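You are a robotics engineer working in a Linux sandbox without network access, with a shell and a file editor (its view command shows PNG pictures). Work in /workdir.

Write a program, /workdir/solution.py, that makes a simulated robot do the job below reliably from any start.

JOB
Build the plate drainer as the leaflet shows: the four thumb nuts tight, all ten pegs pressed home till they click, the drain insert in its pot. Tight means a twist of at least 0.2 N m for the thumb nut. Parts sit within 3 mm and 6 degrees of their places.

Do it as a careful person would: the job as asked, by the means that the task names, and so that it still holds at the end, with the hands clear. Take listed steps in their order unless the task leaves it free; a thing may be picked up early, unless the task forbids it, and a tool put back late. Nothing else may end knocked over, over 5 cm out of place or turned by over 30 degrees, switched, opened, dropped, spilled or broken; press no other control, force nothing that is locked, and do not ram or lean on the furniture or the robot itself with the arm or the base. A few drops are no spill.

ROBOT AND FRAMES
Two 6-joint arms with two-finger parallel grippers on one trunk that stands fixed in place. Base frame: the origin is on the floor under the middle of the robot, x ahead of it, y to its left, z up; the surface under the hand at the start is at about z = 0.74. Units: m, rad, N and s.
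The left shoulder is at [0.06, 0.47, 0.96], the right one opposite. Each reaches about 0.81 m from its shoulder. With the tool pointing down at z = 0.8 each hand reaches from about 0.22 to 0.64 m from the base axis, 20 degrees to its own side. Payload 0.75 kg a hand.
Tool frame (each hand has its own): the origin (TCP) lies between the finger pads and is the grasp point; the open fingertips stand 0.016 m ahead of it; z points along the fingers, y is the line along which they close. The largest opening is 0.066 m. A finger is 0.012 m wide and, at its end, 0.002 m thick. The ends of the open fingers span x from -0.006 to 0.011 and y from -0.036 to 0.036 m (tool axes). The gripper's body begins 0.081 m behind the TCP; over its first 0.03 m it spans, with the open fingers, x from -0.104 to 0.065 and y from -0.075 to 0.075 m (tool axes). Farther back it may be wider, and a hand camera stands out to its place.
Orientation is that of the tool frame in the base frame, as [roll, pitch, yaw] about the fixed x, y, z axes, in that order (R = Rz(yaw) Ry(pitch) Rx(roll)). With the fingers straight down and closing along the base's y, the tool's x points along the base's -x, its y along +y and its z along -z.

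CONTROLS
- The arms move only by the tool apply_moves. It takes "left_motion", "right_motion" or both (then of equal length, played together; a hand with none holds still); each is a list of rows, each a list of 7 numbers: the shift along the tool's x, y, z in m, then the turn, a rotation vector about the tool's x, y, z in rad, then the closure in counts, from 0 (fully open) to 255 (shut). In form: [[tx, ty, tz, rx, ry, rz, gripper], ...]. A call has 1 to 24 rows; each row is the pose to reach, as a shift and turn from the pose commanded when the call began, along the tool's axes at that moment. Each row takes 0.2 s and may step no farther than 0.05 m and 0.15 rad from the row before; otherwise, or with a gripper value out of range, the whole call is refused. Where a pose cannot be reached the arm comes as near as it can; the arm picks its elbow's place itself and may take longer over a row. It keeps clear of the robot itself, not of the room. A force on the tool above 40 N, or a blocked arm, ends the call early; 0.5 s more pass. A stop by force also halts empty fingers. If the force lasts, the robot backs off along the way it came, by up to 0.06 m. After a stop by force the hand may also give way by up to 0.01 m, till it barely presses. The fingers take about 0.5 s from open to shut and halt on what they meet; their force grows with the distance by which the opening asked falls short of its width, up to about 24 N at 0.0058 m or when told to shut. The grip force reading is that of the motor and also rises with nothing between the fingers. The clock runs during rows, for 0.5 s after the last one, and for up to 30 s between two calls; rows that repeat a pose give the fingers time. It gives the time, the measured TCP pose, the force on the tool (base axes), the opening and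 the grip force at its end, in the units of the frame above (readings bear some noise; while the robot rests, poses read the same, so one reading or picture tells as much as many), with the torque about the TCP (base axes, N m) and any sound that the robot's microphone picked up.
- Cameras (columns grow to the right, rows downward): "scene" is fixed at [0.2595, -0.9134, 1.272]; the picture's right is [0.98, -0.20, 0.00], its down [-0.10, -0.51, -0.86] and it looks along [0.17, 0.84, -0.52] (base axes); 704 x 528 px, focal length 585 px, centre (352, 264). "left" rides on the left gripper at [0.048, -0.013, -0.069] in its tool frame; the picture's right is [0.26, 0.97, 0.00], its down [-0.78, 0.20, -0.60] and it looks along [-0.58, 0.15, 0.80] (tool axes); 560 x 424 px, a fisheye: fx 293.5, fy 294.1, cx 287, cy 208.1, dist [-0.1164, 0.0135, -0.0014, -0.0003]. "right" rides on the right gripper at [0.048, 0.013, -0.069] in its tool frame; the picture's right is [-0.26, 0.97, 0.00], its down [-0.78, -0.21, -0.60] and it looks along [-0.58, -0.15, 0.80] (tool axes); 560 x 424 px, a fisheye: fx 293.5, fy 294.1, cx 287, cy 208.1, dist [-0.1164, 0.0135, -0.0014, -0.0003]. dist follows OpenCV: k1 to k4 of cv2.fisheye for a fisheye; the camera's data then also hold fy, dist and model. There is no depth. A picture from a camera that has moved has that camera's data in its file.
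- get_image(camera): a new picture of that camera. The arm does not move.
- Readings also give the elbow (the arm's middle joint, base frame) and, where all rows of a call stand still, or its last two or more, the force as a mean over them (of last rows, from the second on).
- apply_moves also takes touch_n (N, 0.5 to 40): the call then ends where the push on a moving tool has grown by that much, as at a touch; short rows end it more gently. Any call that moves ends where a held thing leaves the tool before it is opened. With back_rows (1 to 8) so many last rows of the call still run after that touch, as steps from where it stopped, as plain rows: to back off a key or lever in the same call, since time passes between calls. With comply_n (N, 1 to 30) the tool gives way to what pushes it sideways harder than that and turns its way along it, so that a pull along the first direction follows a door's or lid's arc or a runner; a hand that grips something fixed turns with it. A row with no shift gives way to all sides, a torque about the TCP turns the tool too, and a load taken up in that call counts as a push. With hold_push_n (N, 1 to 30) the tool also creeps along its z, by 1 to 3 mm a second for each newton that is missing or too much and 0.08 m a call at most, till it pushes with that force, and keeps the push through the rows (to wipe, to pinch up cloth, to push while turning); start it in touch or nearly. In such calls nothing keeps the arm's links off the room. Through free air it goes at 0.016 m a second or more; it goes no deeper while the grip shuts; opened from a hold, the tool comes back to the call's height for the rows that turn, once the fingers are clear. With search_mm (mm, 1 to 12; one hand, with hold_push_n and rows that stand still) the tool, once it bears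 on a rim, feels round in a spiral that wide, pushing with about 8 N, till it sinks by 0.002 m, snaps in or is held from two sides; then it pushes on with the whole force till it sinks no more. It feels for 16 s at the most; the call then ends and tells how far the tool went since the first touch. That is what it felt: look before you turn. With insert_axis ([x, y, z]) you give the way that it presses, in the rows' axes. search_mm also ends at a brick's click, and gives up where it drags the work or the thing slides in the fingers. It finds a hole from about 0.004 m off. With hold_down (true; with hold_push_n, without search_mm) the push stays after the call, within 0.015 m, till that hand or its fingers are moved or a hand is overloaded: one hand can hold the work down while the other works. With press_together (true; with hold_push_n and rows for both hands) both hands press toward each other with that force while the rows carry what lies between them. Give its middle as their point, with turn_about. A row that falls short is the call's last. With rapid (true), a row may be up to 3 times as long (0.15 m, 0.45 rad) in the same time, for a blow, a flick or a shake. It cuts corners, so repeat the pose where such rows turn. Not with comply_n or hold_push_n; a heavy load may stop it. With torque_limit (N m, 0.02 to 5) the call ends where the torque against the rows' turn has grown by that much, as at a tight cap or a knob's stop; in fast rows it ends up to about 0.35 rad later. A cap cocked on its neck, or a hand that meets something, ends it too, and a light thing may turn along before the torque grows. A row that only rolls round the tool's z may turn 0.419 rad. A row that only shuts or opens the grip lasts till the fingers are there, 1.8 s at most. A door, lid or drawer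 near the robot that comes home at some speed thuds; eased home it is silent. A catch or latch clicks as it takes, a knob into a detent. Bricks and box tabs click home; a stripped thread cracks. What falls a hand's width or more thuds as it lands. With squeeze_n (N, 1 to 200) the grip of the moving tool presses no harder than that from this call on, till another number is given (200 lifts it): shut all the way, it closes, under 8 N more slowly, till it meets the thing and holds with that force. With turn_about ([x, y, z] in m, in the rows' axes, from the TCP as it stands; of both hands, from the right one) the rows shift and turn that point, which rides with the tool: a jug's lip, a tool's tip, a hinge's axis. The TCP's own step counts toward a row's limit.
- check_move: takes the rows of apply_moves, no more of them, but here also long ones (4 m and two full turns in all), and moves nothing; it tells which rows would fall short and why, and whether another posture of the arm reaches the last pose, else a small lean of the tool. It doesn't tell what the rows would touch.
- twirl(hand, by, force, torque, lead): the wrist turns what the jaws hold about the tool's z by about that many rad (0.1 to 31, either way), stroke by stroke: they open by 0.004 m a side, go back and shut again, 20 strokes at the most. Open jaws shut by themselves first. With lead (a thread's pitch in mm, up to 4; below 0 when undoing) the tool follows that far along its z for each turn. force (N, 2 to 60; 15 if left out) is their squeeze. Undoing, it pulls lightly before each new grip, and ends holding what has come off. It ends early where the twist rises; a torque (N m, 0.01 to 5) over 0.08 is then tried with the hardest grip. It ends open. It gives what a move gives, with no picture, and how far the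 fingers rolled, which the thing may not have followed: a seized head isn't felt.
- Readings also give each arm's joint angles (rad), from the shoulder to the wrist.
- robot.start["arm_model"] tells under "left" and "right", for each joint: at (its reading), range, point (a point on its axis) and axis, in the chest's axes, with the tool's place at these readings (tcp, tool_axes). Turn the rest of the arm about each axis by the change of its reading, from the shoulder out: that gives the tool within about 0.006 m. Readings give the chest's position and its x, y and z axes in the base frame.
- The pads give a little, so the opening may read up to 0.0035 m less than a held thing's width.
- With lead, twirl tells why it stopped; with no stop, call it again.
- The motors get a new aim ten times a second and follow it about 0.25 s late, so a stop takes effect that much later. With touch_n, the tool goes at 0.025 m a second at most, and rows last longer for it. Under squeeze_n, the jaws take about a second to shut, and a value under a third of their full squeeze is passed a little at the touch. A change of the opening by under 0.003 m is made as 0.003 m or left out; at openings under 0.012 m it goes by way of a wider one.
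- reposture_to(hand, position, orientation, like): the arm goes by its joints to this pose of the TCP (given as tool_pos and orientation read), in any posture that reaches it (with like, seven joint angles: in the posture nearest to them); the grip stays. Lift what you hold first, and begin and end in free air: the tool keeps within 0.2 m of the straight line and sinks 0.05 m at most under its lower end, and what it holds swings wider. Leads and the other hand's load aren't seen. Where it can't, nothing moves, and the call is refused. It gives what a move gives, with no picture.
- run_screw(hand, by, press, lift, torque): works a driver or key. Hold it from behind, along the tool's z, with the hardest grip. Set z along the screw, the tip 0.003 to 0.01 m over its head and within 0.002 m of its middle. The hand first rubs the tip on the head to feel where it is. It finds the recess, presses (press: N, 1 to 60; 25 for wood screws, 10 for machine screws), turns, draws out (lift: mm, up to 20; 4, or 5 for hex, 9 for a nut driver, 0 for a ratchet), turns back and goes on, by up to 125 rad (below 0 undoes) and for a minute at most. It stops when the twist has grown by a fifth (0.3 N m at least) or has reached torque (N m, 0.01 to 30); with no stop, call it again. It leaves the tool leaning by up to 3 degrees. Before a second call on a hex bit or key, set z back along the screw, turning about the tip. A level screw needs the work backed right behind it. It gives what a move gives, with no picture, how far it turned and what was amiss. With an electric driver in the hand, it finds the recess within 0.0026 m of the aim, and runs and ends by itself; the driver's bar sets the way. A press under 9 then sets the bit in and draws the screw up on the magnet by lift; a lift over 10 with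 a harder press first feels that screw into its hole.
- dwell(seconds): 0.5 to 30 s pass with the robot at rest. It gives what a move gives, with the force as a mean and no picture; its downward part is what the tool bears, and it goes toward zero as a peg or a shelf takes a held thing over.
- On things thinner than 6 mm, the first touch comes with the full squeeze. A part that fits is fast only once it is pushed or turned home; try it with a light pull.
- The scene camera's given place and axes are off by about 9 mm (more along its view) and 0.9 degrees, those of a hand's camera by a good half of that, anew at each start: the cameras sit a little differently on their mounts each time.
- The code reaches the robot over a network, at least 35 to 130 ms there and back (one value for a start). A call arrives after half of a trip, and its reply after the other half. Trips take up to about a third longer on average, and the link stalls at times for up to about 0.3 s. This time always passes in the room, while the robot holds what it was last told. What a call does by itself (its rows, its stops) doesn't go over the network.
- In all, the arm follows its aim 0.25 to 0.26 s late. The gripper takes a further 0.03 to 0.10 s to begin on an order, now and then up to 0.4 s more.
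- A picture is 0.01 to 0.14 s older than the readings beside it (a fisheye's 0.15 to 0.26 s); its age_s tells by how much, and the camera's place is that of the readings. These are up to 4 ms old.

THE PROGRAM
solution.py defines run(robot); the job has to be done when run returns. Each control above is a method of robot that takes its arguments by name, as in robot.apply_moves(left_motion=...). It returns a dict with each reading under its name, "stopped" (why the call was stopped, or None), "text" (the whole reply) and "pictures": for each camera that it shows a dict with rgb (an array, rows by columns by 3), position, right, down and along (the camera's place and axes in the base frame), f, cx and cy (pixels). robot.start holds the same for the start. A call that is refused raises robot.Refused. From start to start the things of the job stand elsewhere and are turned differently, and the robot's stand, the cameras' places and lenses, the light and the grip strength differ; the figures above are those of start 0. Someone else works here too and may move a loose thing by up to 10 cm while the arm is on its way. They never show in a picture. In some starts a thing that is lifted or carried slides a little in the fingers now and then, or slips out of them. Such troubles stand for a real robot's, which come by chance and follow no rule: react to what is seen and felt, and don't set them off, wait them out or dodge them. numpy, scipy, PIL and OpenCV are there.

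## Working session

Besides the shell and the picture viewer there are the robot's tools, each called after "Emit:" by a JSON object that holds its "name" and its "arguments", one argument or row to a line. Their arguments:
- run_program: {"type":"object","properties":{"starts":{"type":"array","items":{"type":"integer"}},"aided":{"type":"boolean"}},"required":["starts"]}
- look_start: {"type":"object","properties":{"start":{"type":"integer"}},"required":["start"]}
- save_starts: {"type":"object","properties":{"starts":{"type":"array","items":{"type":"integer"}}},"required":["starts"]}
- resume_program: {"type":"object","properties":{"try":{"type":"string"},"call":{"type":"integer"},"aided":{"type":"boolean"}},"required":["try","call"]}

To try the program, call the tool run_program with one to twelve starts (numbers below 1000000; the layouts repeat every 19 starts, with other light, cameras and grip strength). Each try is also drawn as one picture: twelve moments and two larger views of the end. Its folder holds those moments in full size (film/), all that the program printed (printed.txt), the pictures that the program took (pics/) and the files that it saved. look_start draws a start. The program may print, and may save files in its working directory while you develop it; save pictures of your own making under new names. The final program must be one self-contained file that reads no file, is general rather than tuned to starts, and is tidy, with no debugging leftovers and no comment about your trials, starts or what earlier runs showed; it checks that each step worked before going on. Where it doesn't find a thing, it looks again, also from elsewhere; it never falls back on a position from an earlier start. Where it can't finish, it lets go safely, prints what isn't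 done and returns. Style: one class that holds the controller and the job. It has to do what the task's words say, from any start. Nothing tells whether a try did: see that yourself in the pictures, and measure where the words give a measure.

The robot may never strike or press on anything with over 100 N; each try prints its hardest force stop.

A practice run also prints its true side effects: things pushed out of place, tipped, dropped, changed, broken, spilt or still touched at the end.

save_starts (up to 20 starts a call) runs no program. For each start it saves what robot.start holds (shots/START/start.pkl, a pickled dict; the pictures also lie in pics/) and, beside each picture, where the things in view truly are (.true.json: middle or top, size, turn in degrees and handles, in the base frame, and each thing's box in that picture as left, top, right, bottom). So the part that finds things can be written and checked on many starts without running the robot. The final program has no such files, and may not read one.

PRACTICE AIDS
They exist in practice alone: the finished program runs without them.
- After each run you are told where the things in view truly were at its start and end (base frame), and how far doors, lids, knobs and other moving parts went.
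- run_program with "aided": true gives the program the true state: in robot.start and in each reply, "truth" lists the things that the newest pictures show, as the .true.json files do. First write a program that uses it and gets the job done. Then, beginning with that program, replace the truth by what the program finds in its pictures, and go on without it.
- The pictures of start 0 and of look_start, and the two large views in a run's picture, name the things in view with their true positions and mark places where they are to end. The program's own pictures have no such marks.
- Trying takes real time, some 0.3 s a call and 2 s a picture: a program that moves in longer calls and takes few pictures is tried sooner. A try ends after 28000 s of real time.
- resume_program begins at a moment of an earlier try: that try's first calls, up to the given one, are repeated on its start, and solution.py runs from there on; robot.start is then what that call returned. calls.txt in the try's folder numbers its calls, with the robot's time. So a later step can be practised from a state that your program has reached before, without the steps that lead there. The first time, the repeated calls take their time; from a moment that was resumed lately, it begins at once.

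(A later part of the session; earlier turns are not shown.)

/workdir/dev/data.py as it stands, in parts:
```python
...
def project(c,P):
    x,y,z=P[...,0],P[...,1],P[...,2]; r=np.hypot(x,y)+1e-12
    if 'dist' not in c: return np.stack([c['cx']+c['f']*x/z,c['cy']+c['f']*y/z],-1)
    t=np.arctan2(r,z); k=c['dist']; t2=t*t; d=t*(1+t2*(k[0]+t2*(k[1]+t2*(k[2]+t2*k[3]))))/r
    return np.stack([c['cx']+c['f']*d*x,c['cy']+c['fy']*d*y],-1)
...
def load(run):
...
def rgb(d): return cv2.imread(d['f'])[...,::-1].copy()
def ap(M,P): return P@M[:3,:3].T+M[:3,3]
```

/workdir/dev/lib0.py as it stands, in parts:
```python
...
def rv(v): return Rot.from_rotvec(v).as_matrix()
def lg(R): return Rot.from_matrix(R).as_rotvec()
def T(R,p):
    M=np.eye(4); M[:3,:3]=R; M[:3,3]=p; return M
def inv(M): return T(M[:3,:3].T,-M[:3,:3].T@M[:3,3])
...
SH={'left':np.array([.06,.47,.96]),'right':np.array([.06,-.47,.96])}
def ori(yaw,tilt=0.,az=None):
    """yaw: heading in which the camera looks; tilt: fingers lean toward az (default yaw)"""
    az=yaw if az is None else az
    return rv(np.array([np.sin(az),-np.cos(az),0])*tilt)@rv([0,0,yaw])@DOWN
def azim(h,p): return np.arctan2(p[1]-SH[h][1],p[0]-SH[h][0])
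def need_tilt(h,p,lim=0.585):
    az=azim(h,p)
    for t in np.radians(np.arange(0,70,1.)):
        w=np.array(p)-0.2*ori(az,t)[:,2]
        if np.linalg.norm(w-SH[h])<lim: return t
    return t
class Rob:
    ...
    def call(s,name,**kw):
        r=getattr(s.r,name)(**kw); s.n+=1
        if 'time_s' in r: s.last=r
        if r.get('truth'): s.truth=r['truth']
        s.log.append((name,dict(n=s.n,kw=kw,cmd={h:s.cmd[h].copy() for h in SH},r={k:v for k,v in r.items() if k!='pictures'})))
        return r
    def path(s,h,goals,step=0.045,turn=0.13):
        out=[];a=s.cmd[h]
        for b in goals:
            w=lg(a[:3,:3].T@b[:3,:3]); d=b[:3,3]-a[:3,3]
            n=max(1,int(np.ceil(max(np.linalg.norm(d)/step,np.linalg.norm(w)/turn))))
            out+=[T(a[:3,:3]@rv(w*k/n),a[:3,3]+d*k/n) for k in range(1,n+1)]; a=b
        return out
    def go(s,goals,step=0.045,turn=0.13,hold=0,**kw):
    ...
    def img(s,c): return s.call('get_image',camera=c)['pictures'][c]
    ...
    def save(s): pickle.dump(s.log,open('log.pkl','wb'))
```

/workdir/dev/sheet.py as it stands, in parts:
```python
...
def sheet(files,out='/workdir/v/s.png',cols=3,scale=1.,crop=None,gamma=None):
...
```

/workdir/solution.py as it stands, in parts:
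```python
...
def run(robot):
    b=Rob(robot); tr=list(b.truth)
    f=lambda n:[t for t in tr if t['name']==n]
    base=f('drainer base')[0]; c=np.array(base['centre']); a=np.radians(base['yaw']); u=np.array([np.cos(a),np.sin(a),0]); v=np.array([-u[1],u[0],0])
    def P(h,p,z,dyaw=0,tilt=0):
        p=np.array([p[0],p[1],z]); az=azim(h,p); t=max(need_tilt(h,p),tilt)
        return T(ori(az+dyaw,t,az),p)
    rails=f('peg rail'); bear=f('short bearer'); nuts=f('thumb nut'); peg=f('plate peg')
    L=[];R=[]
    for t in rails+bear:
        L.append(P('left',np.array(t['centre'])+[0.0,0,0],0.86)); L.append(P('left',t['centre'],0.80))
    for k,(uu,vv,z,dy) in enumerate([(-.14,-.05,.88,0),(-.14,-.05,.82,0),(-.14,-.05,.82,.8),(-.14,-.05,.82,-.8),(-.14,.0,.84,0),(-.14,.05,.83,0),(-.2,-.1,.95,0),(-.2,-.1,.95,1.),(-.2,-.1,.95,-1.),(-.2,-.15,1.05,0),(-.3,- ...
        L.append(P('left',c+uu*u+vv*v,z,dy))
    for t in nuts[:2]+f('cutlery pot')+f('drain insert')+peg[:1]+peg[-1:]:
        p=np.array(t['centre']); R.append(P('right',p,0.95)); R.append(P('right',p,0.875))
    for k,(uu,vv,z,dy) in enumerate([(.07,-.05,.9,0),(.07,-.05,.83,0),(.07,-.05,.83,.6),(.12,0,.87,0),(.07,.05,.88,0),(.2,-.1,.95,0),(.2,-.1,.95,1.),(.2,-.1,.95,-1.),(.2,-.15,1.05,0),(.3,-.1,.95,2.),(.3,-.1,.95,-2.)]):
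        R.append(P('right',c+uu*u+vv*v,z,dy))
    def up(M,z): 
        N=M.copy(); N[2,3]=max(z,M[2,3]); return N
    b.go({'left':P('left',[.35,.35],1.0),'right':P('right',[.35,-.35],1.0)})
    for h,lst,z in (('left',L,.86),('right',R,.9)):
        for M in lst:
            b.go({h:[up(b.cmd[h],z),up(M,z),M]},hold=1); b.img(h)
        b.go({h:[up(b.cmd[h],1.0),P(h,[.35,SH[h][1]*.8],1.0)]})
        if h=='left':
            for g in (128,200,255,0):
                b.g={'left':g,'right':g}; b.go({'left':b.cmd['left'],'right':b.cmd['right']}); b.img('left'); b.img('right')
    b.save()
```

```bash
cd /workdir/dev; cat > kin.py <<'E'
from data import *
class Kin:
    def __init__(s,m):
        k=[0,1,3,4,5,6]; s.at=np.array(m['at'])[k]; s.pt=np.array(m['point'])[k]+[0,0,.96]; s.ax=np.array(m['axis'])[k]; s.ax/=np.linalg.norm(s.ax,axis=1)[:,None]
        u,_,v=np.linalg.svd(np.array(m['tool_axes']).T); s.M=T(u@v,np.array(m['tcp'])+[0,0,.96]); s.rng=np.array(m['range'])[k]
    def fk(s,q):
        A=np.eye(4);ax=[];pt=[]
        for j in range(6):
            ax.append(A[:3,:3]@s.ax[j]); pt.append(ap(A,s.pt[j])); R=rv(s.ax[j]*(q[j]-s.at[j])); A=A@T(R,s.pt[j]-R@s.pt[j])
        M=A@s.M; ax=np.array(ax); pt=np.array(pt)
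        return M,np.c_[np.cross(ax,M[:3,3]-pt),ax].T,pt,ax
    def ik(s,G,q):
        q=np.array(q,float)
        for _ in range(30):
            M,J,_,_=s.fk(q); e=np.r_[G[:3,3]-M[:3,3],lg(G[:3,:3]@M[:3,:3].T)]
            if np.abs(e).max()<1e-6: break
            q+=np.linalg.solve(J.T@J+1e-6*np.eye(6),J.T@e)
        return q
    def grav(s,q):
        M,J,pt,ax=s.fk(q); com=[(pt[1]+pt[2])/2,(pt[2]+pt[4])/2,pt[4]*.6+M[:3,3]*.4]; m=[.8,.7,.75]; first=[1,2,5]
        return np.array([sum(mm*9.81*np.dot(ax[j],np.cross(c-pt[j],[0,0,-1])) for c,mm,f in zip(com,m,first) if j<=f) for j in range(6)])
E
python3 - <<'E'
from kin import *
O=pickle.load(open('ba0.pkl','rb'))
np.set_printoptions(precision=1)
for run in ['004_start0','004_start13']:
  for h in SH:
    st,D=load(run); K=Kin(st['arm_model'][h]); E=[];Q=[];G=[]
    for d in D:
        if d['h']!=h or abs(d['q'][5])>3: continue
        M=K.fk(d['q'])[0]; E.append(np.r_[(M[:3,3]-d['tool'][:3,3])*1e3,lg(M[:3,:3]@d['tool'][:3,:3].T)*1e3])
        qm=K.ik(d['tool'],d['q']); qc=K.ik(d['cmd'],d['q']); Q.append((qm-qc)*1e3); G.append(K.grav(qm))
    print(run,h,'fk-read mean',np.mean(E,0),'std',np.std(E,0))
    if run=='004_start0' :
        for q,g in list(zip(Q,G))[:20]: print('    ',q,g)
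    print('  lag range',np.min(Q,0),np.max(Q,0))
np.set_printoptions(precision=2)
print('error model')
for (run,h),(st,D) in O.items():
    if run=='004_start16': continue
    K=Kin(st['arm_model'][h]); D=[d for d in D if d['na']>=9]
    A=[];Y=[]
    for d in D:
        M,J,pt,ax=K.fk(d['q']); Tt=d['Ct']@inv(d['C'])@d['tool']; R=d['tool'][:3,:3]
        y=np.r_[Tt[:3,3]-d['tool'][:3,3],lg(Tt[:3,:3]@R.T)]
        lag=np.clip((K.ik(d['tool'],d['q'])-K.ik(d['cmd'],d['q']))/.005,-1,1) if abs(d['q'][5])<3 else np.zeros(6)
        B=np.zeros((6,6));B[:3,:3]=R;B[3:,3:]=R
        W=np.zeros((6,6)); W[:3,:3]=np.eye(3); W[3:,3:]=np.eye(3); W[:3,3:]=np.cross(np.eye(3),M[:3,3]-SH[h]).T
        A.append(dict(tool=B,off=J,grav=(J*K.grav(d['q']))[:,[1,2,4]],back=J*lag,base=W,gain=J*(d['q']-np.array([.5,.3,1.5,0,1.2,0])))); Y.append(y)
    w=np.tile([1e3]*3+[1/.004]*3,len(D)); y=np.concatenate(Y)*w
    for keys in (['tool'],['tool','off'],['tool','off','grav'],['tool','off','back'],['tool','off','base'],['tool','off','gain'],['tool','off','grav','base','back']):
        X=np.concatenate([np.concatenate([a[k] for k in keys],1) for a in A])*w[:,None]
        x=np.linalg.solve(X.T@X+np.eye(X.shape[1])/.02**2,X.T@y); r=((y-X@x)/w).reshape(-1,6)
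        print(run,h,keys,len(D),r[:,:3].std(0)*1e3,np.degrees(r[:,3:].std(0)), (x*1e3).round(0) if len(keys)==2 else '')
E
```

```text
004_start0 left fk-read mean [-0.   0.1 -0.1  0.4  0.3 -0.1] std [0.2 0.2 0.3 0.8 1.  1. ]
     [ -2.2 -15.2  15.5  17.6   1.7  -4.4] [ 0.   6.3  2.9 -0.  -0.   0. ]
     [  0.  -11.6  -6.9  19.2   6.5  -5.3] [ 0.   6.5  2.6 -0.   0.   0. ]
     [  1.9  -7.9  10.9  17.3  -4.9 -10.7] [ 0.   6.5  2.9 -0.   0.   0. ]
     [  1.   -4.3  -7.8  18.8   0.1 -11.6] [ 0.   6.8  2.7 -0.   0.   0. ]
     [-3.  -5.6  0.9  1.6 -0.3  3.4] [ 0.   8.1  3.2 -0.   0.  -0. ]
     [ -2.3  -7.1 -16.1   1.6  11.2   3.8] [ 0.   8.2  3.1 -0.   0.  -0. ]
     [ 1.1 -4.7  2.8 12.8  1.9 -1.1] [ 0.   7.9  3.2 -0.  -0.   0. ]
     [  0.4  -0.9 -21.   13.3  17.   -3.4] [ 0.   8.   3.1 -0.   0.   0. ]
     [ 0.6  7.9 19.5  8.7 -6.4  1.6] [ 0.   8.   3.2 -0.  -0.   0. ]
     [ -0.4  -3.  -19.6   8.9  15.6  -0.6] [ 0.   8.1  3.1 -0.   0.   0. ]
     [ -0.8  -5.6 -13.5  10.6   7.4 -11.3] [ 0.   8.1  3.1 -0.   0.   0. ]
     [ -1.9 -13.2  -7.4   9.9  10.4  -1.4] [ 0.   8.1  3.1 -0.   0.  -0. ]
     [  0.7  -2.7 -16.6  11.6   8.5  -7.9] [ 0.   8.4  3.3 -0.   0.1 -0. ]
     [  2.9 -15.2   4.3  10.    2.4   0.4] [ 0.   8.6  3.4 -0.   0.2 -0. ]
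     [-3.2 25.5 -1.9  8.7 -5.6 -2.2] [ 0.   6.8  3.2 -0.  -0.   0. ]
     [-3.2 23.9 -0.6  9.2 -2.4 -8.3] [ 0.   6.7  3.2 -0.  -0.  -0. ]
     [-2.5 21.6  3.6  8.1 -3.5 -0.5] [ 0.   6.7  3.2 -0.  -0.   0. ]
     [-4.7 22.9  8.  10.5 -2.9 -2.2] [ 0.   6.   3.2 -0.  -0.   0. ]
     [ -2.5 -14.1   0.2  16.2  -2.   -9. ] [ 0.   5.9  3.2 -0.   0.  -0. ]
     [ -4.8  -9.5   3.1  15.4  -2.  -10.8] [ 0.   5.9  3.1 -0.   0.  -0. ]
  lag range [ -4.8 -15.2 -21.    1.6  -6.4 -11.6] [ 2.9 25.5 19.5 19.2 17.   3.8]
004_start0 right fk-read mean [ 0.  -0.  -0.  -0.1  0.2  0.1] std [0.3 0.3 0.2 0.8 1.  1.1]
     [-6.   5.3 -0.9  3.7 -1.4 -3. ] [ 0.   3.6  3.2 -0.  -0.   0. ]
     [-4.8  5.5 -1.4  1.6 -1.  -1.4] [ 0.   3.6  3.2 -0.  -0.   0. ]
     [-4.   5.1 -1.1  1.6 -1.1 -0.6] [ 0.   3.6  3.2 -0.  -0.   0. ]
     [-3.8  4.9 -0.8  1.6 -2.1 -0.4] [ 0.   3.6  3.2 -0.  -0.   0. ]
     [ 3.  -8.   9.6 11.2  1.5 -9.6] [ 0.   4.9  3.1 -0.  -0.   0. ]
     [  2.1 -10.7  -6.   12.4   9.7  -6.5] [ 0.   5.2  2.8 -0.   0.   0. ]
     [-5.2 -6.3 -3.2  0.6  7.5 -0.2] [ 0.   4.8  3.1 -0.   0.   0. ]
     [ -4.4  -9.  -12.5  -0.5  12.5  -1. ] [ 0.   5.   2.8  0.   0.  -0. ]
     [  4.2  15.9  -0.1   1.8 -13.7   4.7] [ 0.   2.9  3.  -0.  -0.   0. ]
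     [  0.4 -18.7  -3.5   4.6   6.2  -0.3] [ 0.   3.1  2.6 -0.   0.   0. ]
     [  0.1 -14.5  15.2   3.8  -8.7   2.5] [ 0.   4.1  3.  -0.   0.   0. ]
     [ -1.8 -18.5  -2.3   4.5   6.8  -7.6] [ 0.   4.4  2.7 -0.   0.   0. ]
     [ -2.6 -17.8  11.2   0.6   1.6  -6.2] [ 0.   5.3  3.1 -0.   0.   0. ]
     [ -2.5 -13.   -8.6  -0.4   9.6  -3.8] [ 0.   5.5  2.8  0.   0.  -0. ]
     [-3.2 23.  -5.9  5.9 -5.  -9.4] [ 0.   4.7  3.  -0.  -0.   0. ]
     [ -0.6 -13.8  -0.1   6.7  -0.1  -2.5] [ 0.   4.8  2.7 -0.   0.   0. ]
     [-5.1  1.6 -8.6 -0.6  7.   1.9] [ 0.   7.7  3.2  0.  -0.  -0. ]
     [ -5.4  -2.7 -15.8   0.4  11.5  -0.6] [ 0.   7.8  3.1 -0.   0.  -0. ]
     [ -1.4  -0.2 -23.6  -1.9  16.5   2. ] [ 0.   7.8  3.1  0.   0.  -0. ]
     [  1.2   8.1 -10.4   0.4  11.2  -4.2] [ 0.   7.8  3.2 -0.  -0.   0. ]
  lag range [ -6.  -18.7 -29.6  -3.4 -13.7  -9.6] [ 4.2 27.1 15.2 12.4 22.3  8. ]
004_start13 left fk-read mean [-0.1 -0.  -0.1  0.1 -0.3 -0. ] std [0.2 0.4 0.3 0.8 0.8 1. ]
  lag range [ -7.2 -20.5 -10.1   3.5  -9.9 -23.6] [ 1.3 23.1 17.5 30.9  6.6  1.6]
004_start13 right fk-read mean [ 0.  -0.  -0.1 -0.3  0.2  0.2] std [0.3 0.3 0.3 0.9 1.1 1. ]
  lag range [ -5.3 -11.8 -20.4  -3.4 -11.1  -5.6] [ 6.3 22.3 15.   8.3 18.3  6.8]
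error model
004_start0 left ['tool'] 14 [0.52 0.62 0.21] [0.55 0.33 0.21] 
004_start0 left ['tool', 'off'] 14 [0.44 0.55 0.36] [0.2  0.09 0.06] [  7.   4.  -1.  -2.   2. -19.   8.   8.  -8. -20.   7.  19.]
004_start0 left ['tool', 'off', 'grav'] 14 [0.4  0.56 0.28] [0.19 0.09 0.06] 
004_start0 left ['tool', 'off', 'back'] 14 [0.39 0.51 0.37] [0.2  0.09 0.05] 
004_start0 left ['tool', 'off', 'base'] 14 [0.39 0.51 0.26] [0.16 0.1  0.06] 
004_start0 left ['tool', 'off', 'gain'] 14 [0.37 0.53 0.25] [0.18 0.09 0.06] 
004_start0 left ['tool', 'off', 'grav', 'base', 'back'] 14 [0.32 0.5  0.27] [0.16 0.1  0.05] 
004_start0 right ['tool'] 15 [0.87 1.25 0.65] [0.17 0.17 0.44] 
004_start0 right ['tool', 'off'] 15 [0.55 1.12 0.61] [0.08 0.17 0.09] [  1.  -3.  -6. -13.  11. -17.  -9.  -3.  -9.  43.  14. -17.]
004_start0 right ['tool', 'off', 'grav'] 15 [0.55 1.12 0.61] [0.08 0.17 0.09] 
004_start0 right ['tool', 'off', 'back'] 15 [0.6  0.73 0.57] [0.08 0.17 0.08] 
004_start0 right ['tool', 'off', 'base'] 15 [0.34 0.33 0.6 ] [0.09 0.17 0.09] 
004_start0 right ['tool', 'off', 'gain'] 15 [0.6  0.51 0.62] [0.08 0.17 0.1 ] 
004_start0 right ['tool', 'off', 'grav', 'base', 'back'] 15 [0.36 0.34 0.53] [0.08 0.17 0.07] 
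004_start1 left ['tool'] 6 [1.11 1.16 0.24] [0.34 0.23 0.22] 
004_start1 left ['tool', 'off'] 6 [0.67 1.09 0.35] [0.25 0.19 0.22] [ -1.   1.  -9.  -1.   4.   8.  12.  -7.  19.  -5. -41.  -8.]
004_start1 left ['tool', 'off', 'grav'] 6 [0.67 1.07 0.37] [0.24 0.19 0.22] 
004_start1 left ['tool', 'off', 'back'] 6 [0.67 1.11 0.32] [0.24 0.19 0.18] 
004_start1 left ['tool', 'off', 'base'] 6 [0.75 0.95 0.18] [0.25 0.19 0.21] 
004_start1 left ['tool', 'off', 'gain'] 6 [0.66 1.07 0.3 ] [0.25 0.2  0.18] 
004_start1 left ['tool', 'off', 'grav', 'base', 'back'] 6 [0.73 0.96 0.21] [0.23 0.18 0.18] 
004_start1 right ['tool'] 11 [0.53 1.13 0.65] [0.44 0.46 0.12] 
004_start1 right ['tool', 'off'] 11 [0.34 0.24 0.69] [0.13 0.08 0.09] [ -8.  -4.   6.  -1.   1.  17.  -2.  -7.  10.  15. -18.  17.]
004_start1 right ['tool', 'off', 'grav'] 11 [0.34 0.25 0.67] [0.13 0.08 0.09] 
004_start1 right ['tool', 'off', 'back'] 11 [0.33 0.35 0.62] [0.08 0.07 0.09] 
004_start1 right ['tool', 'off', 'base'] 11 [0.28 0.34 0.63] [0.08 0.07 0.09] 
004_start1 right ['tool', 'off', 'gain'] 11 [0.33 0.25 0.67] [0.13 0.08 0.05] 
004_start1 right ['tool', 'off', 'grav', 'base', 'back'] 11 [0.32 0.32 0.57] [0.08 0.07 0.09] 
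004_start13 left ['tool'] 12 [0.83 1.64 0.33] [0.44 0.3  0.17] 
004_start13 left ['tool', 'off'] 12 [0.52 0.82 0.35] [0.13 0.12 0.16] [ -1.   5.  -8.   8. -10.   5.   5.  -5.   5.   3. -19.  -5.]
004_start13 left ['tool', 'off', 'grav'] 12 [0.5  0.83 0.36] [0.13 0.12 0.15] 
004_start13 left ['tool', 'off', 'back'] 12 [0.53 0.77 0.37] [0.12 0.12 0.15] 
004_start13 left ['tool', 'off', 'base'] 12 [0.44 0.52 0.37] [0.11 0.13 0.16] 
004_start13 left ['tool', 'off', 'gain'] 12 [0.48 0.68 0.35] [0.12 0.12 0.16] 
004_start13 left ['tool', 'off', 'grav', 'base', 'back'] 12 [0.43 0.54 0.36] [0.11 0.12 0.15] 
004_start13 right ['tool'] 8 [0.37 1.   0.5 ] [0.31 0.39 0.15] 
004_start13 right ['tool', 'off'] 8 [0.31 0.32 0.52] [0.16 0.21 0.12] [ -6.  -2.  14.   5.   8.  29.   3.   2.   0. -15.  -5.  30.]
004_start13 right ['tool', 'off', 'grav'] 8 [0.31 0.31 0.47] [0.16 0.2  0.12] 
004_start13 right ['tool', 'off', 'back'] 8 [0.3  0.29 0.54] [0.15 0.18 0.11] 
004_start13 right ['tool', 'off', 'base'] 8 [0.38 0.35 0.49] [0.13 0.19 0.12] 
004_start13 right ['tool', 'off', 'gain'] 8 [0.3  0.33 0.45] [0.16 0.2  0.08] 
004_start13 right ['tool', 'off', 'grav', 'base', 'back'] 8 [0.37 0.31 0.49] [0.12 0.18 0.1 ] 
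```

```bash
cd /workdir/dev; python3 - <<'E'
from data import *
from sheet import sheet
from PIL import Image
def cr(run,i,h,x,y,r=50,s=4,g=.8):
    im=Image.open(f'/workdir/runs/{run}/pics/{i:03d}_{h}.png').convert('RGB').crop((x-r,y-r,x+r,y+r)).point(lambda v:255*(v/255)**g)
    return np.array(im.resize((400,400),Image.BICUBIC))
o=[cr('004_start0',25,'left',288,145,40),cr('004_start0',20,'left',55,110,40),cr('004_start0',99,'right',290,130,40),cr('004_start0',99,'right',168,135,60),
cr('004_start0',20,'left',262,45,45),cr('004_start0',6,'left',272,75,45),cr('004_start0',90,'right',280,115,40),cr('004_start0',85,'right',275,110,60),
cr('004_start0',71,'right',272,95,30),cr('004_start0',80,'right',305,100,75),cr('004_start0',25,'left',295,75,40),cr('004_start0',101,'right',280,110,40)]
sheet(o,cols=4)
E
```

```text
(no output)
```

View /workdir/v/s.png

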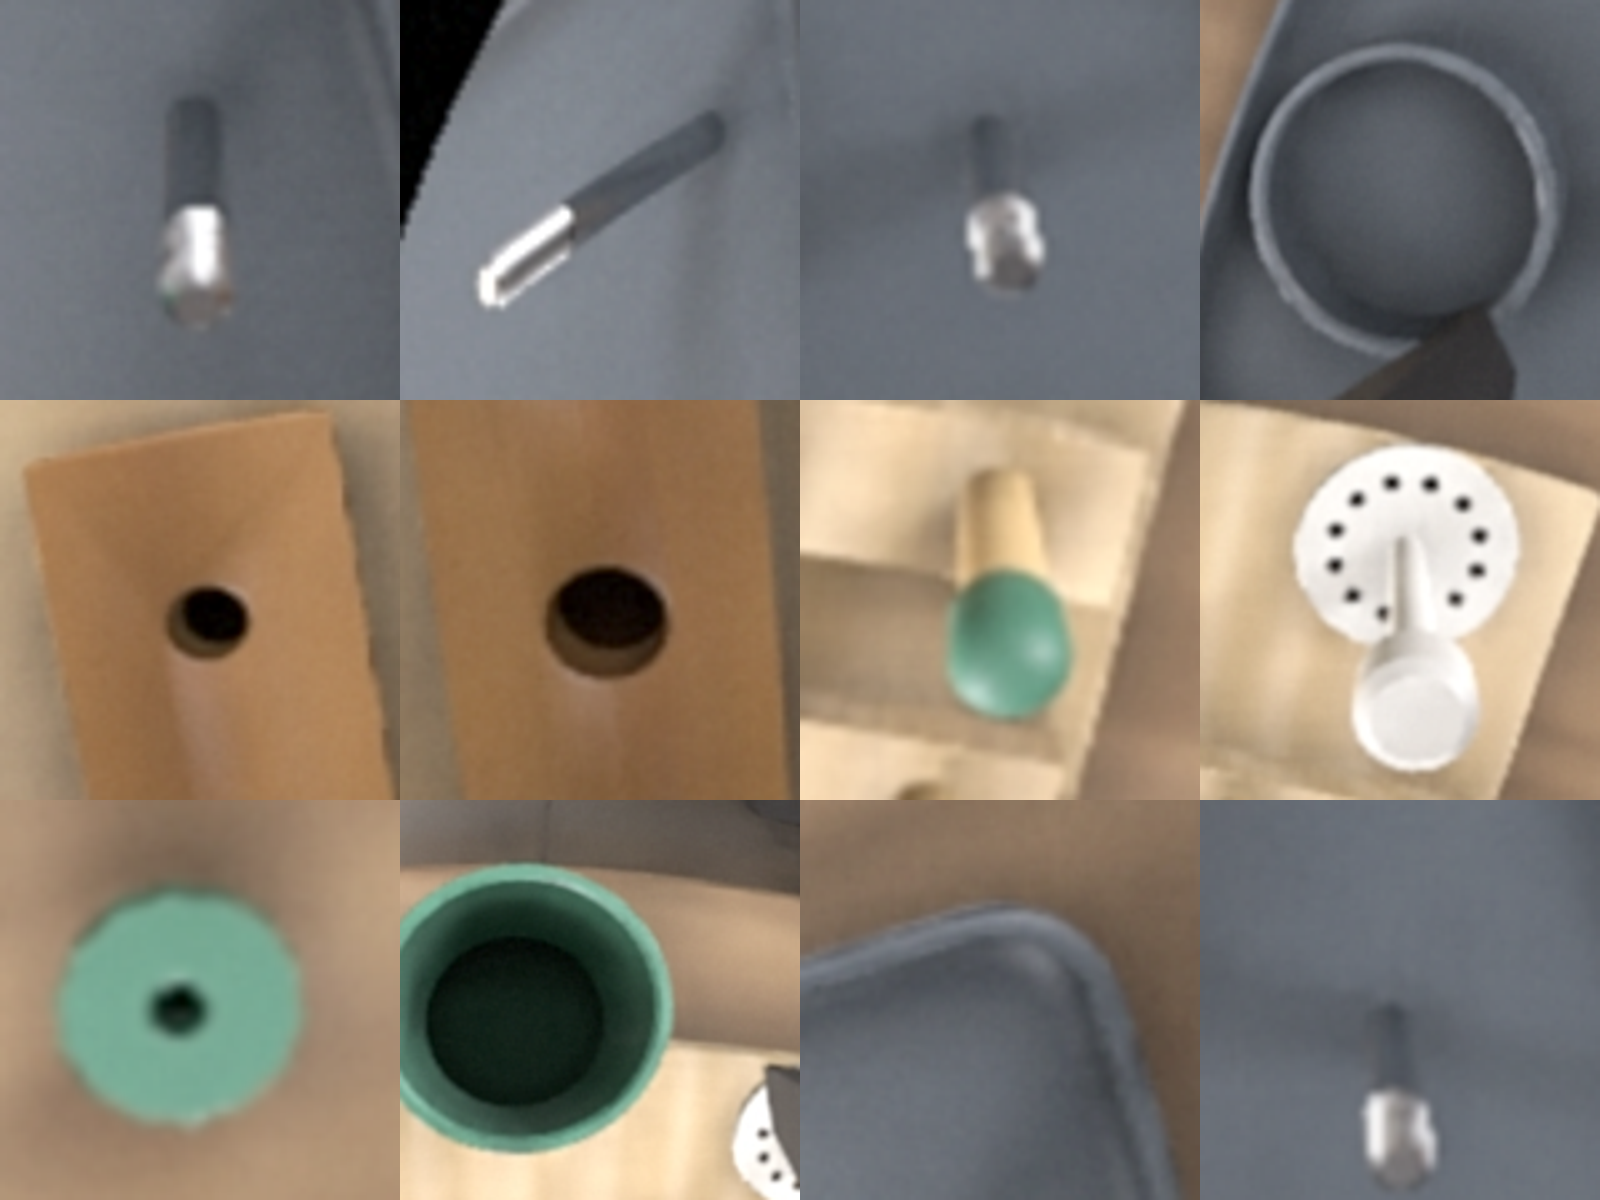

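```bash
cd /workdir/dev; python3 - <<'E'
from data import *
from sheet import sheet
O=pickle.load(open('ba0.pkl','rb'))
o=[]
st,D=O['004_start0','left']; b=[t for t in st['truth'] if t['name']=='drainer base'][0]
B=T(rv([0,0,np.radians(b['yaw'])]),[*b['centre'][:2],.74])
def view(d,z):
    g=np.stack(np.meshgrid(np.arange(-.2,.2,.0005),np.arange(.11,-.11,-.0005)),-1); P=ap(inv(d['Ct'])@B,np.dstack([g,np.full(g.shape[:2],z)]))
    im=cv2.remap(rgb(d),project(d['c'],P).astype(np.float32),None,cv2.INTER_CUBIC); im=(255*(im/255)**.7).astype(np.uint8)
    for x in np.arange(-.2,.2,.02): 
        u=int(round((x+.2)/.0005)); cv2.line(im,(u,0),(u,8),(255,255,0)); cv2.putText(im,'%d'%round(x*1e3),(u-10,20),0,.33,(255,255,0))
        for y in np.arange(-.1,.11,.02): im[int(round((.11-y)/.0005)),u]=(255,255,0)
    return im
for h,i,z in (('left',37,.004),('left',42,.004),('right',108,.004),('right',108,.012)):
    d=[d for d in O['004_start0',h][1] if d['id']==i][0]; o.append(view(d,z))
sheet(o,cols=2)
E
```

```text
(no output)
```

View /workdir/v/s.png

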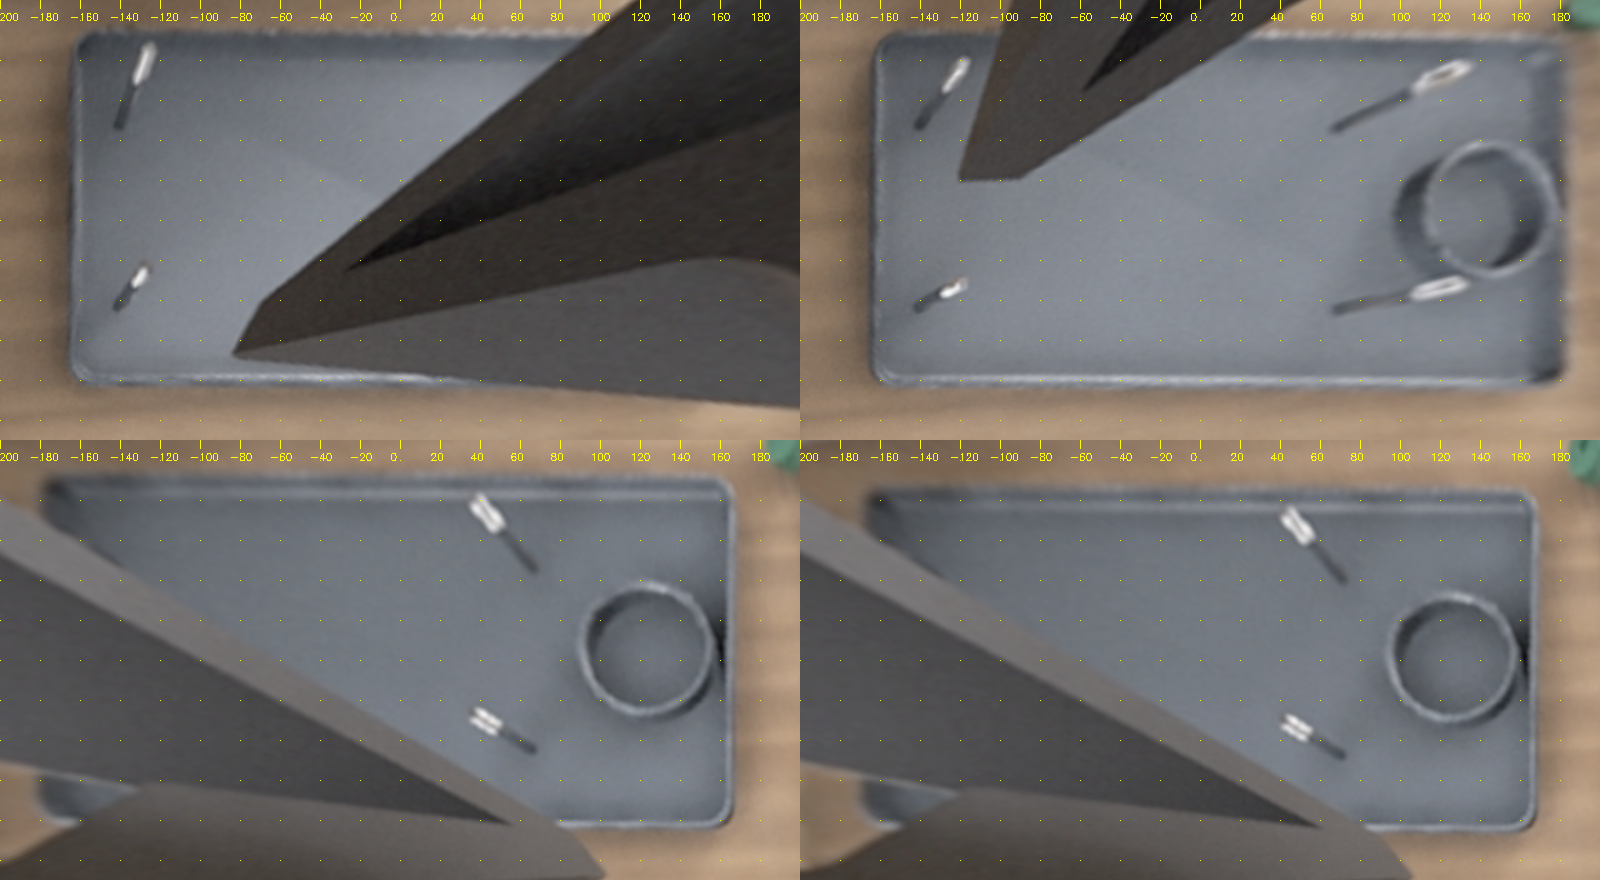

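```bash
cd /workdir
cat > solution.py <<'E'
import sys; sys.path.insert(0,'/workdir/dev')
from lib0 import *
from kin import Kin
def run(robot):
    b=Rob(robot); tr=list(b.truth); K={h:Kin(robot.start['arm_model'][h]) for h in SH}
    f=lambda n:[t for t in tr if t['name']==n]
    base=f('drainer base')[0]; c=np.array(base['centre']); a=np.radians(base['yaw']); u=np.array([np.cos(a),np.sin(a),0]); v=np.array([-u[1],u[0],0])
    def P(h,p,z,dyaw=0,tilt=0):
        p=np.array([p[0],p[1],z]); az=azim(h,p); t=max(need_tilt(h,p),tilt)
        return T(ori(az+dyaw,t,az),p)
    G={'left':P('left',[.52,.12],.86),'right':P('right',[.43,-.3],.9)}
    b.go({'left':P('left',[.4,.25],.95),'right':P('right',[.4,-.3],.97)})
    for h in SH:
        r=b.call('reposture_to',hand=h,position=[float(x) for x in G[h][:3,3]],orientation=[float(x) for x in Rot.from_matrix(G[h][:3,:3]).as_euler('xyz')]); b.cmd[h]=G[h].copy()
        b.log[-1][1]['cmd'][h]=G[h].copy()
        print(r['time_s'],r[h+'_tool_pos'],G[h][:3,3])
    q0={h:K[h].ik(G[h],np.delete(b.last[h+'_joint angles'],2)) for h in SH}
    rng=np.random.default_rng(1)
    seq=[np.ones(6)*x for x in list(np.arange(1,8)*.005)+list(.035-np.arange(1,15)*.005)+list(-.035+np.arange(1,15)*.005)]
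    for i in range(40): seq.append(np.clip(seq[-1]+rng.normal(size=6)*rng.choice([.003,.01,.025]),-.04,.04))
    for d in seq:
        b.go({h:K[h].fk(q0[h]+d*[1,1,-1,1,1,1])[0] for h in SH},turn=.149,step=.049)
    for i in range(3): b.call('dwell',seconds=1.0)
    b.go({'left':P('left',[.36,.33],.81+.02),'right':P('right',[.36,-.34],.94)})
    for g in (0,60,120,160,200,230,255,0):
        b.g={'left':g,'right':g}; b.go({'left':b.cmd['left'],'right':b.cmd['right']}); b.img('left'); b.img('right')
    # slide the base by its near rim
    p=c-.10*u-.083*v; yaw=np.arctan2(u[1],u[0]); p[2]=.80
    b.g['left']=150
    M=T(ori(yaw),p); b.go({'left':[T(b.cmd['left'][:3,:3],b.cmd['left'][:3,3]+[0,0,.05]),T(ori(yaw),p+[0,0,.06]),M]}); b.img('left')
    r=b.go({'left':T(ori(yaw),p-[0,0,.06])},step=.005,touch_n=6); print('touch',r['left_tool_pos'],r['left_wrist_force'],r['text'][:300]); b.img('left')
    b.g['left']=255; r=b.go({'left':b.cmd['left']}); print('grip',r['left_grip_width'],r['left_grasp_force']); b.img('left')
    M=b.cmd['left'].copy(); M[:3,3]-=.08*v
    r=b.go({'left':M},step=.008); print('drag',r['left_tool_pos'],r['left_wrist_force']); b.img('left')
    b.g['left']=150; b.go({'left':b.cmd['left']}); M=b.cmd['left'].copy(); M[2,3]+=.12; b.go({'left':M}); b.img('scene')
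    print([t for t in b.truth if t['name']=='drainer base'])
    b.save()
E
```

```text
(no output)
```

Emit:
{"name": "run_program", "arguments": {
  "starts": [6,9,15],
  "aided": true
}}

```text
start 6: the program ran to its end; ended at 91 s after 117 calls; force stops 0; side effects: none; picture: runs/005_start6/film.png
truly, at the start (base frame, m): drainer base middle [0.522, -0.017, 0.764], turned -88.0 degrees; short bearer middle [0.344, 0.207, 0.758], turned -90.0 degrees; peg rail middle [0.485, 0.305, 0.759], turned 0.0 degrees; short bearer middle [0.656, 0.253, 0.756], turned 13.0 degrees; peg rail middle [0.544, 0.441, 0.749], turned -6.0 degrees; cutlery pot middle [0.661, -0.342, 0.786], turned 23.0 degrees; drain insert middle [0.423, -0.465, 0.79], turned 161.0 degrees; thumb nut middle [0.311, -0.39, 0.747], turned 129.0 degrees; thumb nut middle [0.31, -0.218, 0.747], turned 68.0 degrees; thumb nut middle [0.303, -0.121, 0.747], turned -123.0 degrees; thumb nut middle [0.339, -0.282, 0.757], turned -21.0 degrees; plate peg middle [0.425, -0.229, 0.792], turned -90.0 degrees; plate peg middle [0.425, -0.267, 0.792], turned -90.0 degrees; plate peg middle [0.425, -0.305, 0.792], turned -90.0 degrees; plate peg middle [0.425, -0.343, 0.792], turned -90.0 degrees; plate peg middle [0.425, -0.381, 0.792], turned -90.0 degrees
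truly, at the end (base frame, m): drainer base middle [0.46, -0.003, 0.764], turned -81.0 degrees; short bearer middle [0.343, 0.207, 0.758], turned -97.0 degrees; peg rail middle [0.485, 0.305, 0.759], turned 0.0 degrees; short bearer middle [0.656, 0.253, 0.756], turned 13.0 degrees; peg rail middle [0.544, 0.441, 0.749], turned -6.0 degrees; cutlery pot middle [0.661, -0.342, 0.786], turned 23.0 degrees; drain insert middle [0.423, -0.465, 0.79], turned 161.0 degrees; thumb nut middle [0.311, -0.39, 0.747], turned 129.0 degrees; thumb nut middle [0.31, -0.218, 0.747], turned 68.0 degrees; thumb nut middle [0.303, -0.121, 0.747], turned -123.0 degrees; thumb nut middle [0.339, -0.282, 0.757], turned -21.0 degrees; plate peg middle [0.425, -0.229, 0.792], turned -90.0 degrees; plate peg middle [0.425, -0.267, 0.792], turned -90.0 degrees; plate peg middle [0.425, -0.305, 0.792], turned -90.0 degrees; plate peg middle [0.425, -0.343, 0.792], turned -90.0 degrees; plate peg middle [0.425, -0.381, 0.792], turned -90.0 degrees
3.4 [0.5181, 0.1238, 0.8513] [0.52 0.12 0.86]
4.4 [0.4292, -0.2991, 0.9004] [ 0.43 -0.3   0.9 ]
stopped stopped in row 8 (left hand): the force on the tool changed by as much as was asked; the commanded pose now lies on the row's line, as far along as the tool got
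touch [0.4321, 0.0827, 0.7644] [0.3, -2.0, -2.2] time_s: 84.7
left_tool_pos: [0.4321, 0.0827, 0.7644]
left_orientation: [-3.128, -0.019, 1.605]
left_wrist_force: [0.3, -2.0, -2.2]
left_ft_torque: [-0.17, -0.06, 0.04]
left_grip_width: 0.027
left_grasp_force: 0.1
left_joint angles: [0.806, 0.909, 0.0, 1.122, -0.002, 1.134, -0.73]
left_elbow: [0.2492
grip 0.0032 29.6
drag [0.3599, 0.0858, 0.7645] [12.3, -9.0, -0.1]
[{'name': 'drainer base', 'centre': [0.46, -0.003, 0.764], 'size': [0.335, 0.17, 0.049], 'yaw': -81.0, 'tilt': 0, 'foot_top_z': [0.74, 0.789]}]

start 9: the program ran to its end; ended at 96 s after 117 calls; force stops 0; side effects: none; picture: runs/005_start9/film.png
truly, at the start (base frame, m): drainer base middle [0.512, 0.01, 0.764], turned -81.0 degrees; short bearer middle [0.367, 0.271, 0.758], turned -178.0 degrees; peg rail middle [0.472, 0.318, 0.759], turned 3.0 degrees; short bearer middle [0.555, 0.257, 0.758], turned 3.0 degrees; peg rail middle [0.532, 0.442, 0.756], turned -17.0 degrees; cutlery pot middle [0.514, -0.458, 0.78], turned -9.0 degrees; drain insert middle [0.36, -0.179, 0.79], turned 0.0 degrees; thumb nut middle [0.609, -0.229, 0.757], turned -137.0 degrees; thumb nut middle [0.333, -0.423, 0.747], turned 37.0 degrees; thumb nut middle [0.349, -0.473, 0.747], turned -146.0 degrees; thumb nut middle [0.305, -0.356, 0.747], turned 10.0 degrees; plate peg middle [0.425, -0.229, 0.792], turned -90.0 degrees; plate peg middle [0.425, -0.267, 0.792], turned -90.0 degrees; plate peg middle [0.425, -0.305, 0.792], turned -90.0 degrees; plate peg middle [0.425, -0.343, 0.792], turned -90.0 degrees; plate peg middle [0.425, -0.381, 0.792], turned -90.0 degrees
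truly, at the end (base frame, m): drainer base middle [0.455, 0.012, 0.764], turned -75.0 degrees; short bearer middle [0.367, 0.271, 0.758], turned -178.0 degrees; peg rail middle [0.472, 0.318, 0.759], turned 3.0 degrees; short bearer middle [0.555, 0.257, 0.758], turned 3.0 degrees; peg rail middle [0.532, 0.442, 0.756], turned -17.0 degrees; cutlery pot middle [0.514, -0.458, 0.78], turned -9.0 degrees; drain insert middle [0.36, -0.179, 0.79], turned 0.0 degrees; thumb nut middle [0.609, -0.229, 0.757], turned -137.0 degrees; thumb nut middle [0.333, -0.423, 0.747], turned 37.0 degrees; thumb nut middle [0.349, -0.473, 0.747], turned -146.0 degrees; thumb nut middle [0.305, -0.356, 0.747], turned 10.0 degrees; plate peg middle [0.425, -0.229, 0.792], turned -90.0 degrees; plate peg middle [0.425, -0.267, 0.792], turned -90.0 degrees; plate peg middle [0.425, -0.305, 0.792], turned -90.0 degrees; plate peg middle [0.425, -0.343, 0.792], turned -90.0 degrees; plate peg middle [0.425, -0.381, 0.792], turned -90.0 degrees
3.4 [0.5175, 0.123, 0.8516] [0.52 0.12 0.86]
4.4 [0.4286, -0.2995, 0.9] [ 0.43 -0.3   0.9 ]
stopped stopped in row 11 (left hand): the force on the tool changed by as much as was asked; the commanded pose now lies on the row's line, as far along as the tool got
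touch [0.4134, 0.0979, 0.7607] [-5.2, 5.1, 0.1] time_s: 89.2
left_tool_pos: [0.4134, 0.0979, 0.7607]
left_orientation: [-3.133, -0.009, 1.731]
left_wrist_force: [-5.2, 5.1, 0.1]
left_ft_torque: [-0.2, -0.18, 0.01]
left_grip_width: 0.0271
left_grasp_force: 0.0
left_joint angles: [0.81, 0.827, 0.0, 1.3, 0.002, 1.026, -0.6]
left_elbow: [0.24, 0.2809
grip 0.0029 33.0
drag [0.3481, 0.089, 0.7607] [13.2, -7.3, 1.1]
[{'name': 'drainer base', 'centre': [0.455, 0.012, 0.764], 'size': [0.335, 0.17, 0.049], 'yaw': -75.0, 'tilt': 0, 'foot_top_z': [0.74, 0.789]}]

start 15: the program ran to its end; ended at 91 s after 117 calls; force stops 0; side effects: none; picture: runs/005_start15/film.png
truly, at the start (base frame, m): drainer base middle [0.533, -0.045, 0.764], turned -104.0 degrees; short bearer middle [0.372, 0.201, 0.758], turned -25.0 degrees; peg rail middle [0.485, 0.263, 0.759], turned -2.0 degrees; short bearer middle [0.585, 0.201, 0.758], turned -165.0 degrees; peg rail middle [0.426, 0.369, 0.758], turned -161.0 degrees; cutlery pot middle [0.634, -0.406, 0.79], turned 116.0 degrees; drain insert middle [0.453, -0.487, 0.79], turned -5.0 degrees; thumb nut middle [0.305, -0.041, 0.747], turned 51.0 degrees; thumb nut middle [0.32, -0.434, 0.749], turned 150.0 degrees; thumb nut middle [0.325, -0.179, 0.747], turned 13.0 degrees; thumb nut middle [0.525, -0.292, 0.757], turned 2.0 degrees; plate peg middle [0.425, -0.279, 0.792], turned -90.0 degrees; plate peg middle [0.425, -0.317, 0.792], turned -90.0 degrees; plate peg middle [0.425, -0.355, 0.792], turned -90.0 degrees; plate peg middle [0.425, -0.393, 0.792], turned -90.0 degrees; plate peg middle [0.425, -0.431, 0.792], turned -90.0 degrees
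truly, at the end (base frame, m): drainer base middle [0.463, -0.023, 0.764], turned -105.0 degrees; short bearer middle [0.372, 0.201, 0.758], turned -25.0 degrees; peg rail middle [0.485, 0.263, 0.759], turned -2.0 degrees; short bearer middle [0.585, 0.201, 0.758], turned -165.0 degrees; peg rail middle [0.426, 0.369, 0.758], turned -161.0 degrees; cutlery pot middle [0.634, -0.406, 0.79], turned 116.0 degrees; drain insert middle [0.453, -0.487, 0.79], turned -5.0 degrees; thumb nut middle [0.305, -0.041, 0.747], turned 51.0 degrees; thumb nut middle [0.32, -0.434, 0.749], turned 150.0 degrees; thumb nut middle [0.325, -0.179, 0.747], turned 13.0 degrees; thumb nut middle [0.525, -0.292, 0.757], turned 2.0 degrees; plate peg middle [0.425, -0.279, 0.792], turned -90.0 degrees; plate peg middle [0.425, -0.317, 0.792], turned -90.0 degrees; plate peg middle [0.425, -0.355, 0.792], turned -90.0 degrees; plate peg middle [0.425, -0.393, 0.792], turned -90.0 degrees; plate peg middle [0.425, -0.431, 0.792], turned -90.0 degrees
3.6 [0.5182, 0.123, 0.8521] [0.52 0.12 0.86]
4.5 [0.4286, -0.2998, 0.8999] [ 0.43 -0.3   0.9 ]
stopped stopped in row 10 (left hand): the force on the tool changed by as much as was asked; the commanded pose now lies on the row's line, as far along as the tool got
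touch [0.4757, 0.0725, 0.7622] [-2.4, 2.0, 1.4] time_s: 83.8
left_tool_pos: [0.4757, 0.0725, 0.7622]
left_orientation: [-3.134, -0.007, 1.33]
left_wrist_force: [-2.4, 2.0, 1.4]
left_ft_torque: [-0.16, -0.23, -0.02]
left_grip_width: 0.0264
left_grasp_force: 0.1
left_joint angles: [0.764, 1.068, 0.0, 0.812, -0.003, 1.274, -1.047]
left_elbow: [0.270
grip 0.0029 33.0
drag [0.4077, 0.0954, 0.7622] [14.0, -9.2, 0.0]
[{'name': 'drainer base', 'centre': [0.463, -0.023, 0.764], 'size': [0.335, 0.17, 0.049], 'yaw': -105.0, 'tilt': 0, 'foot_top_z': [0.74, 0.789]}]
```

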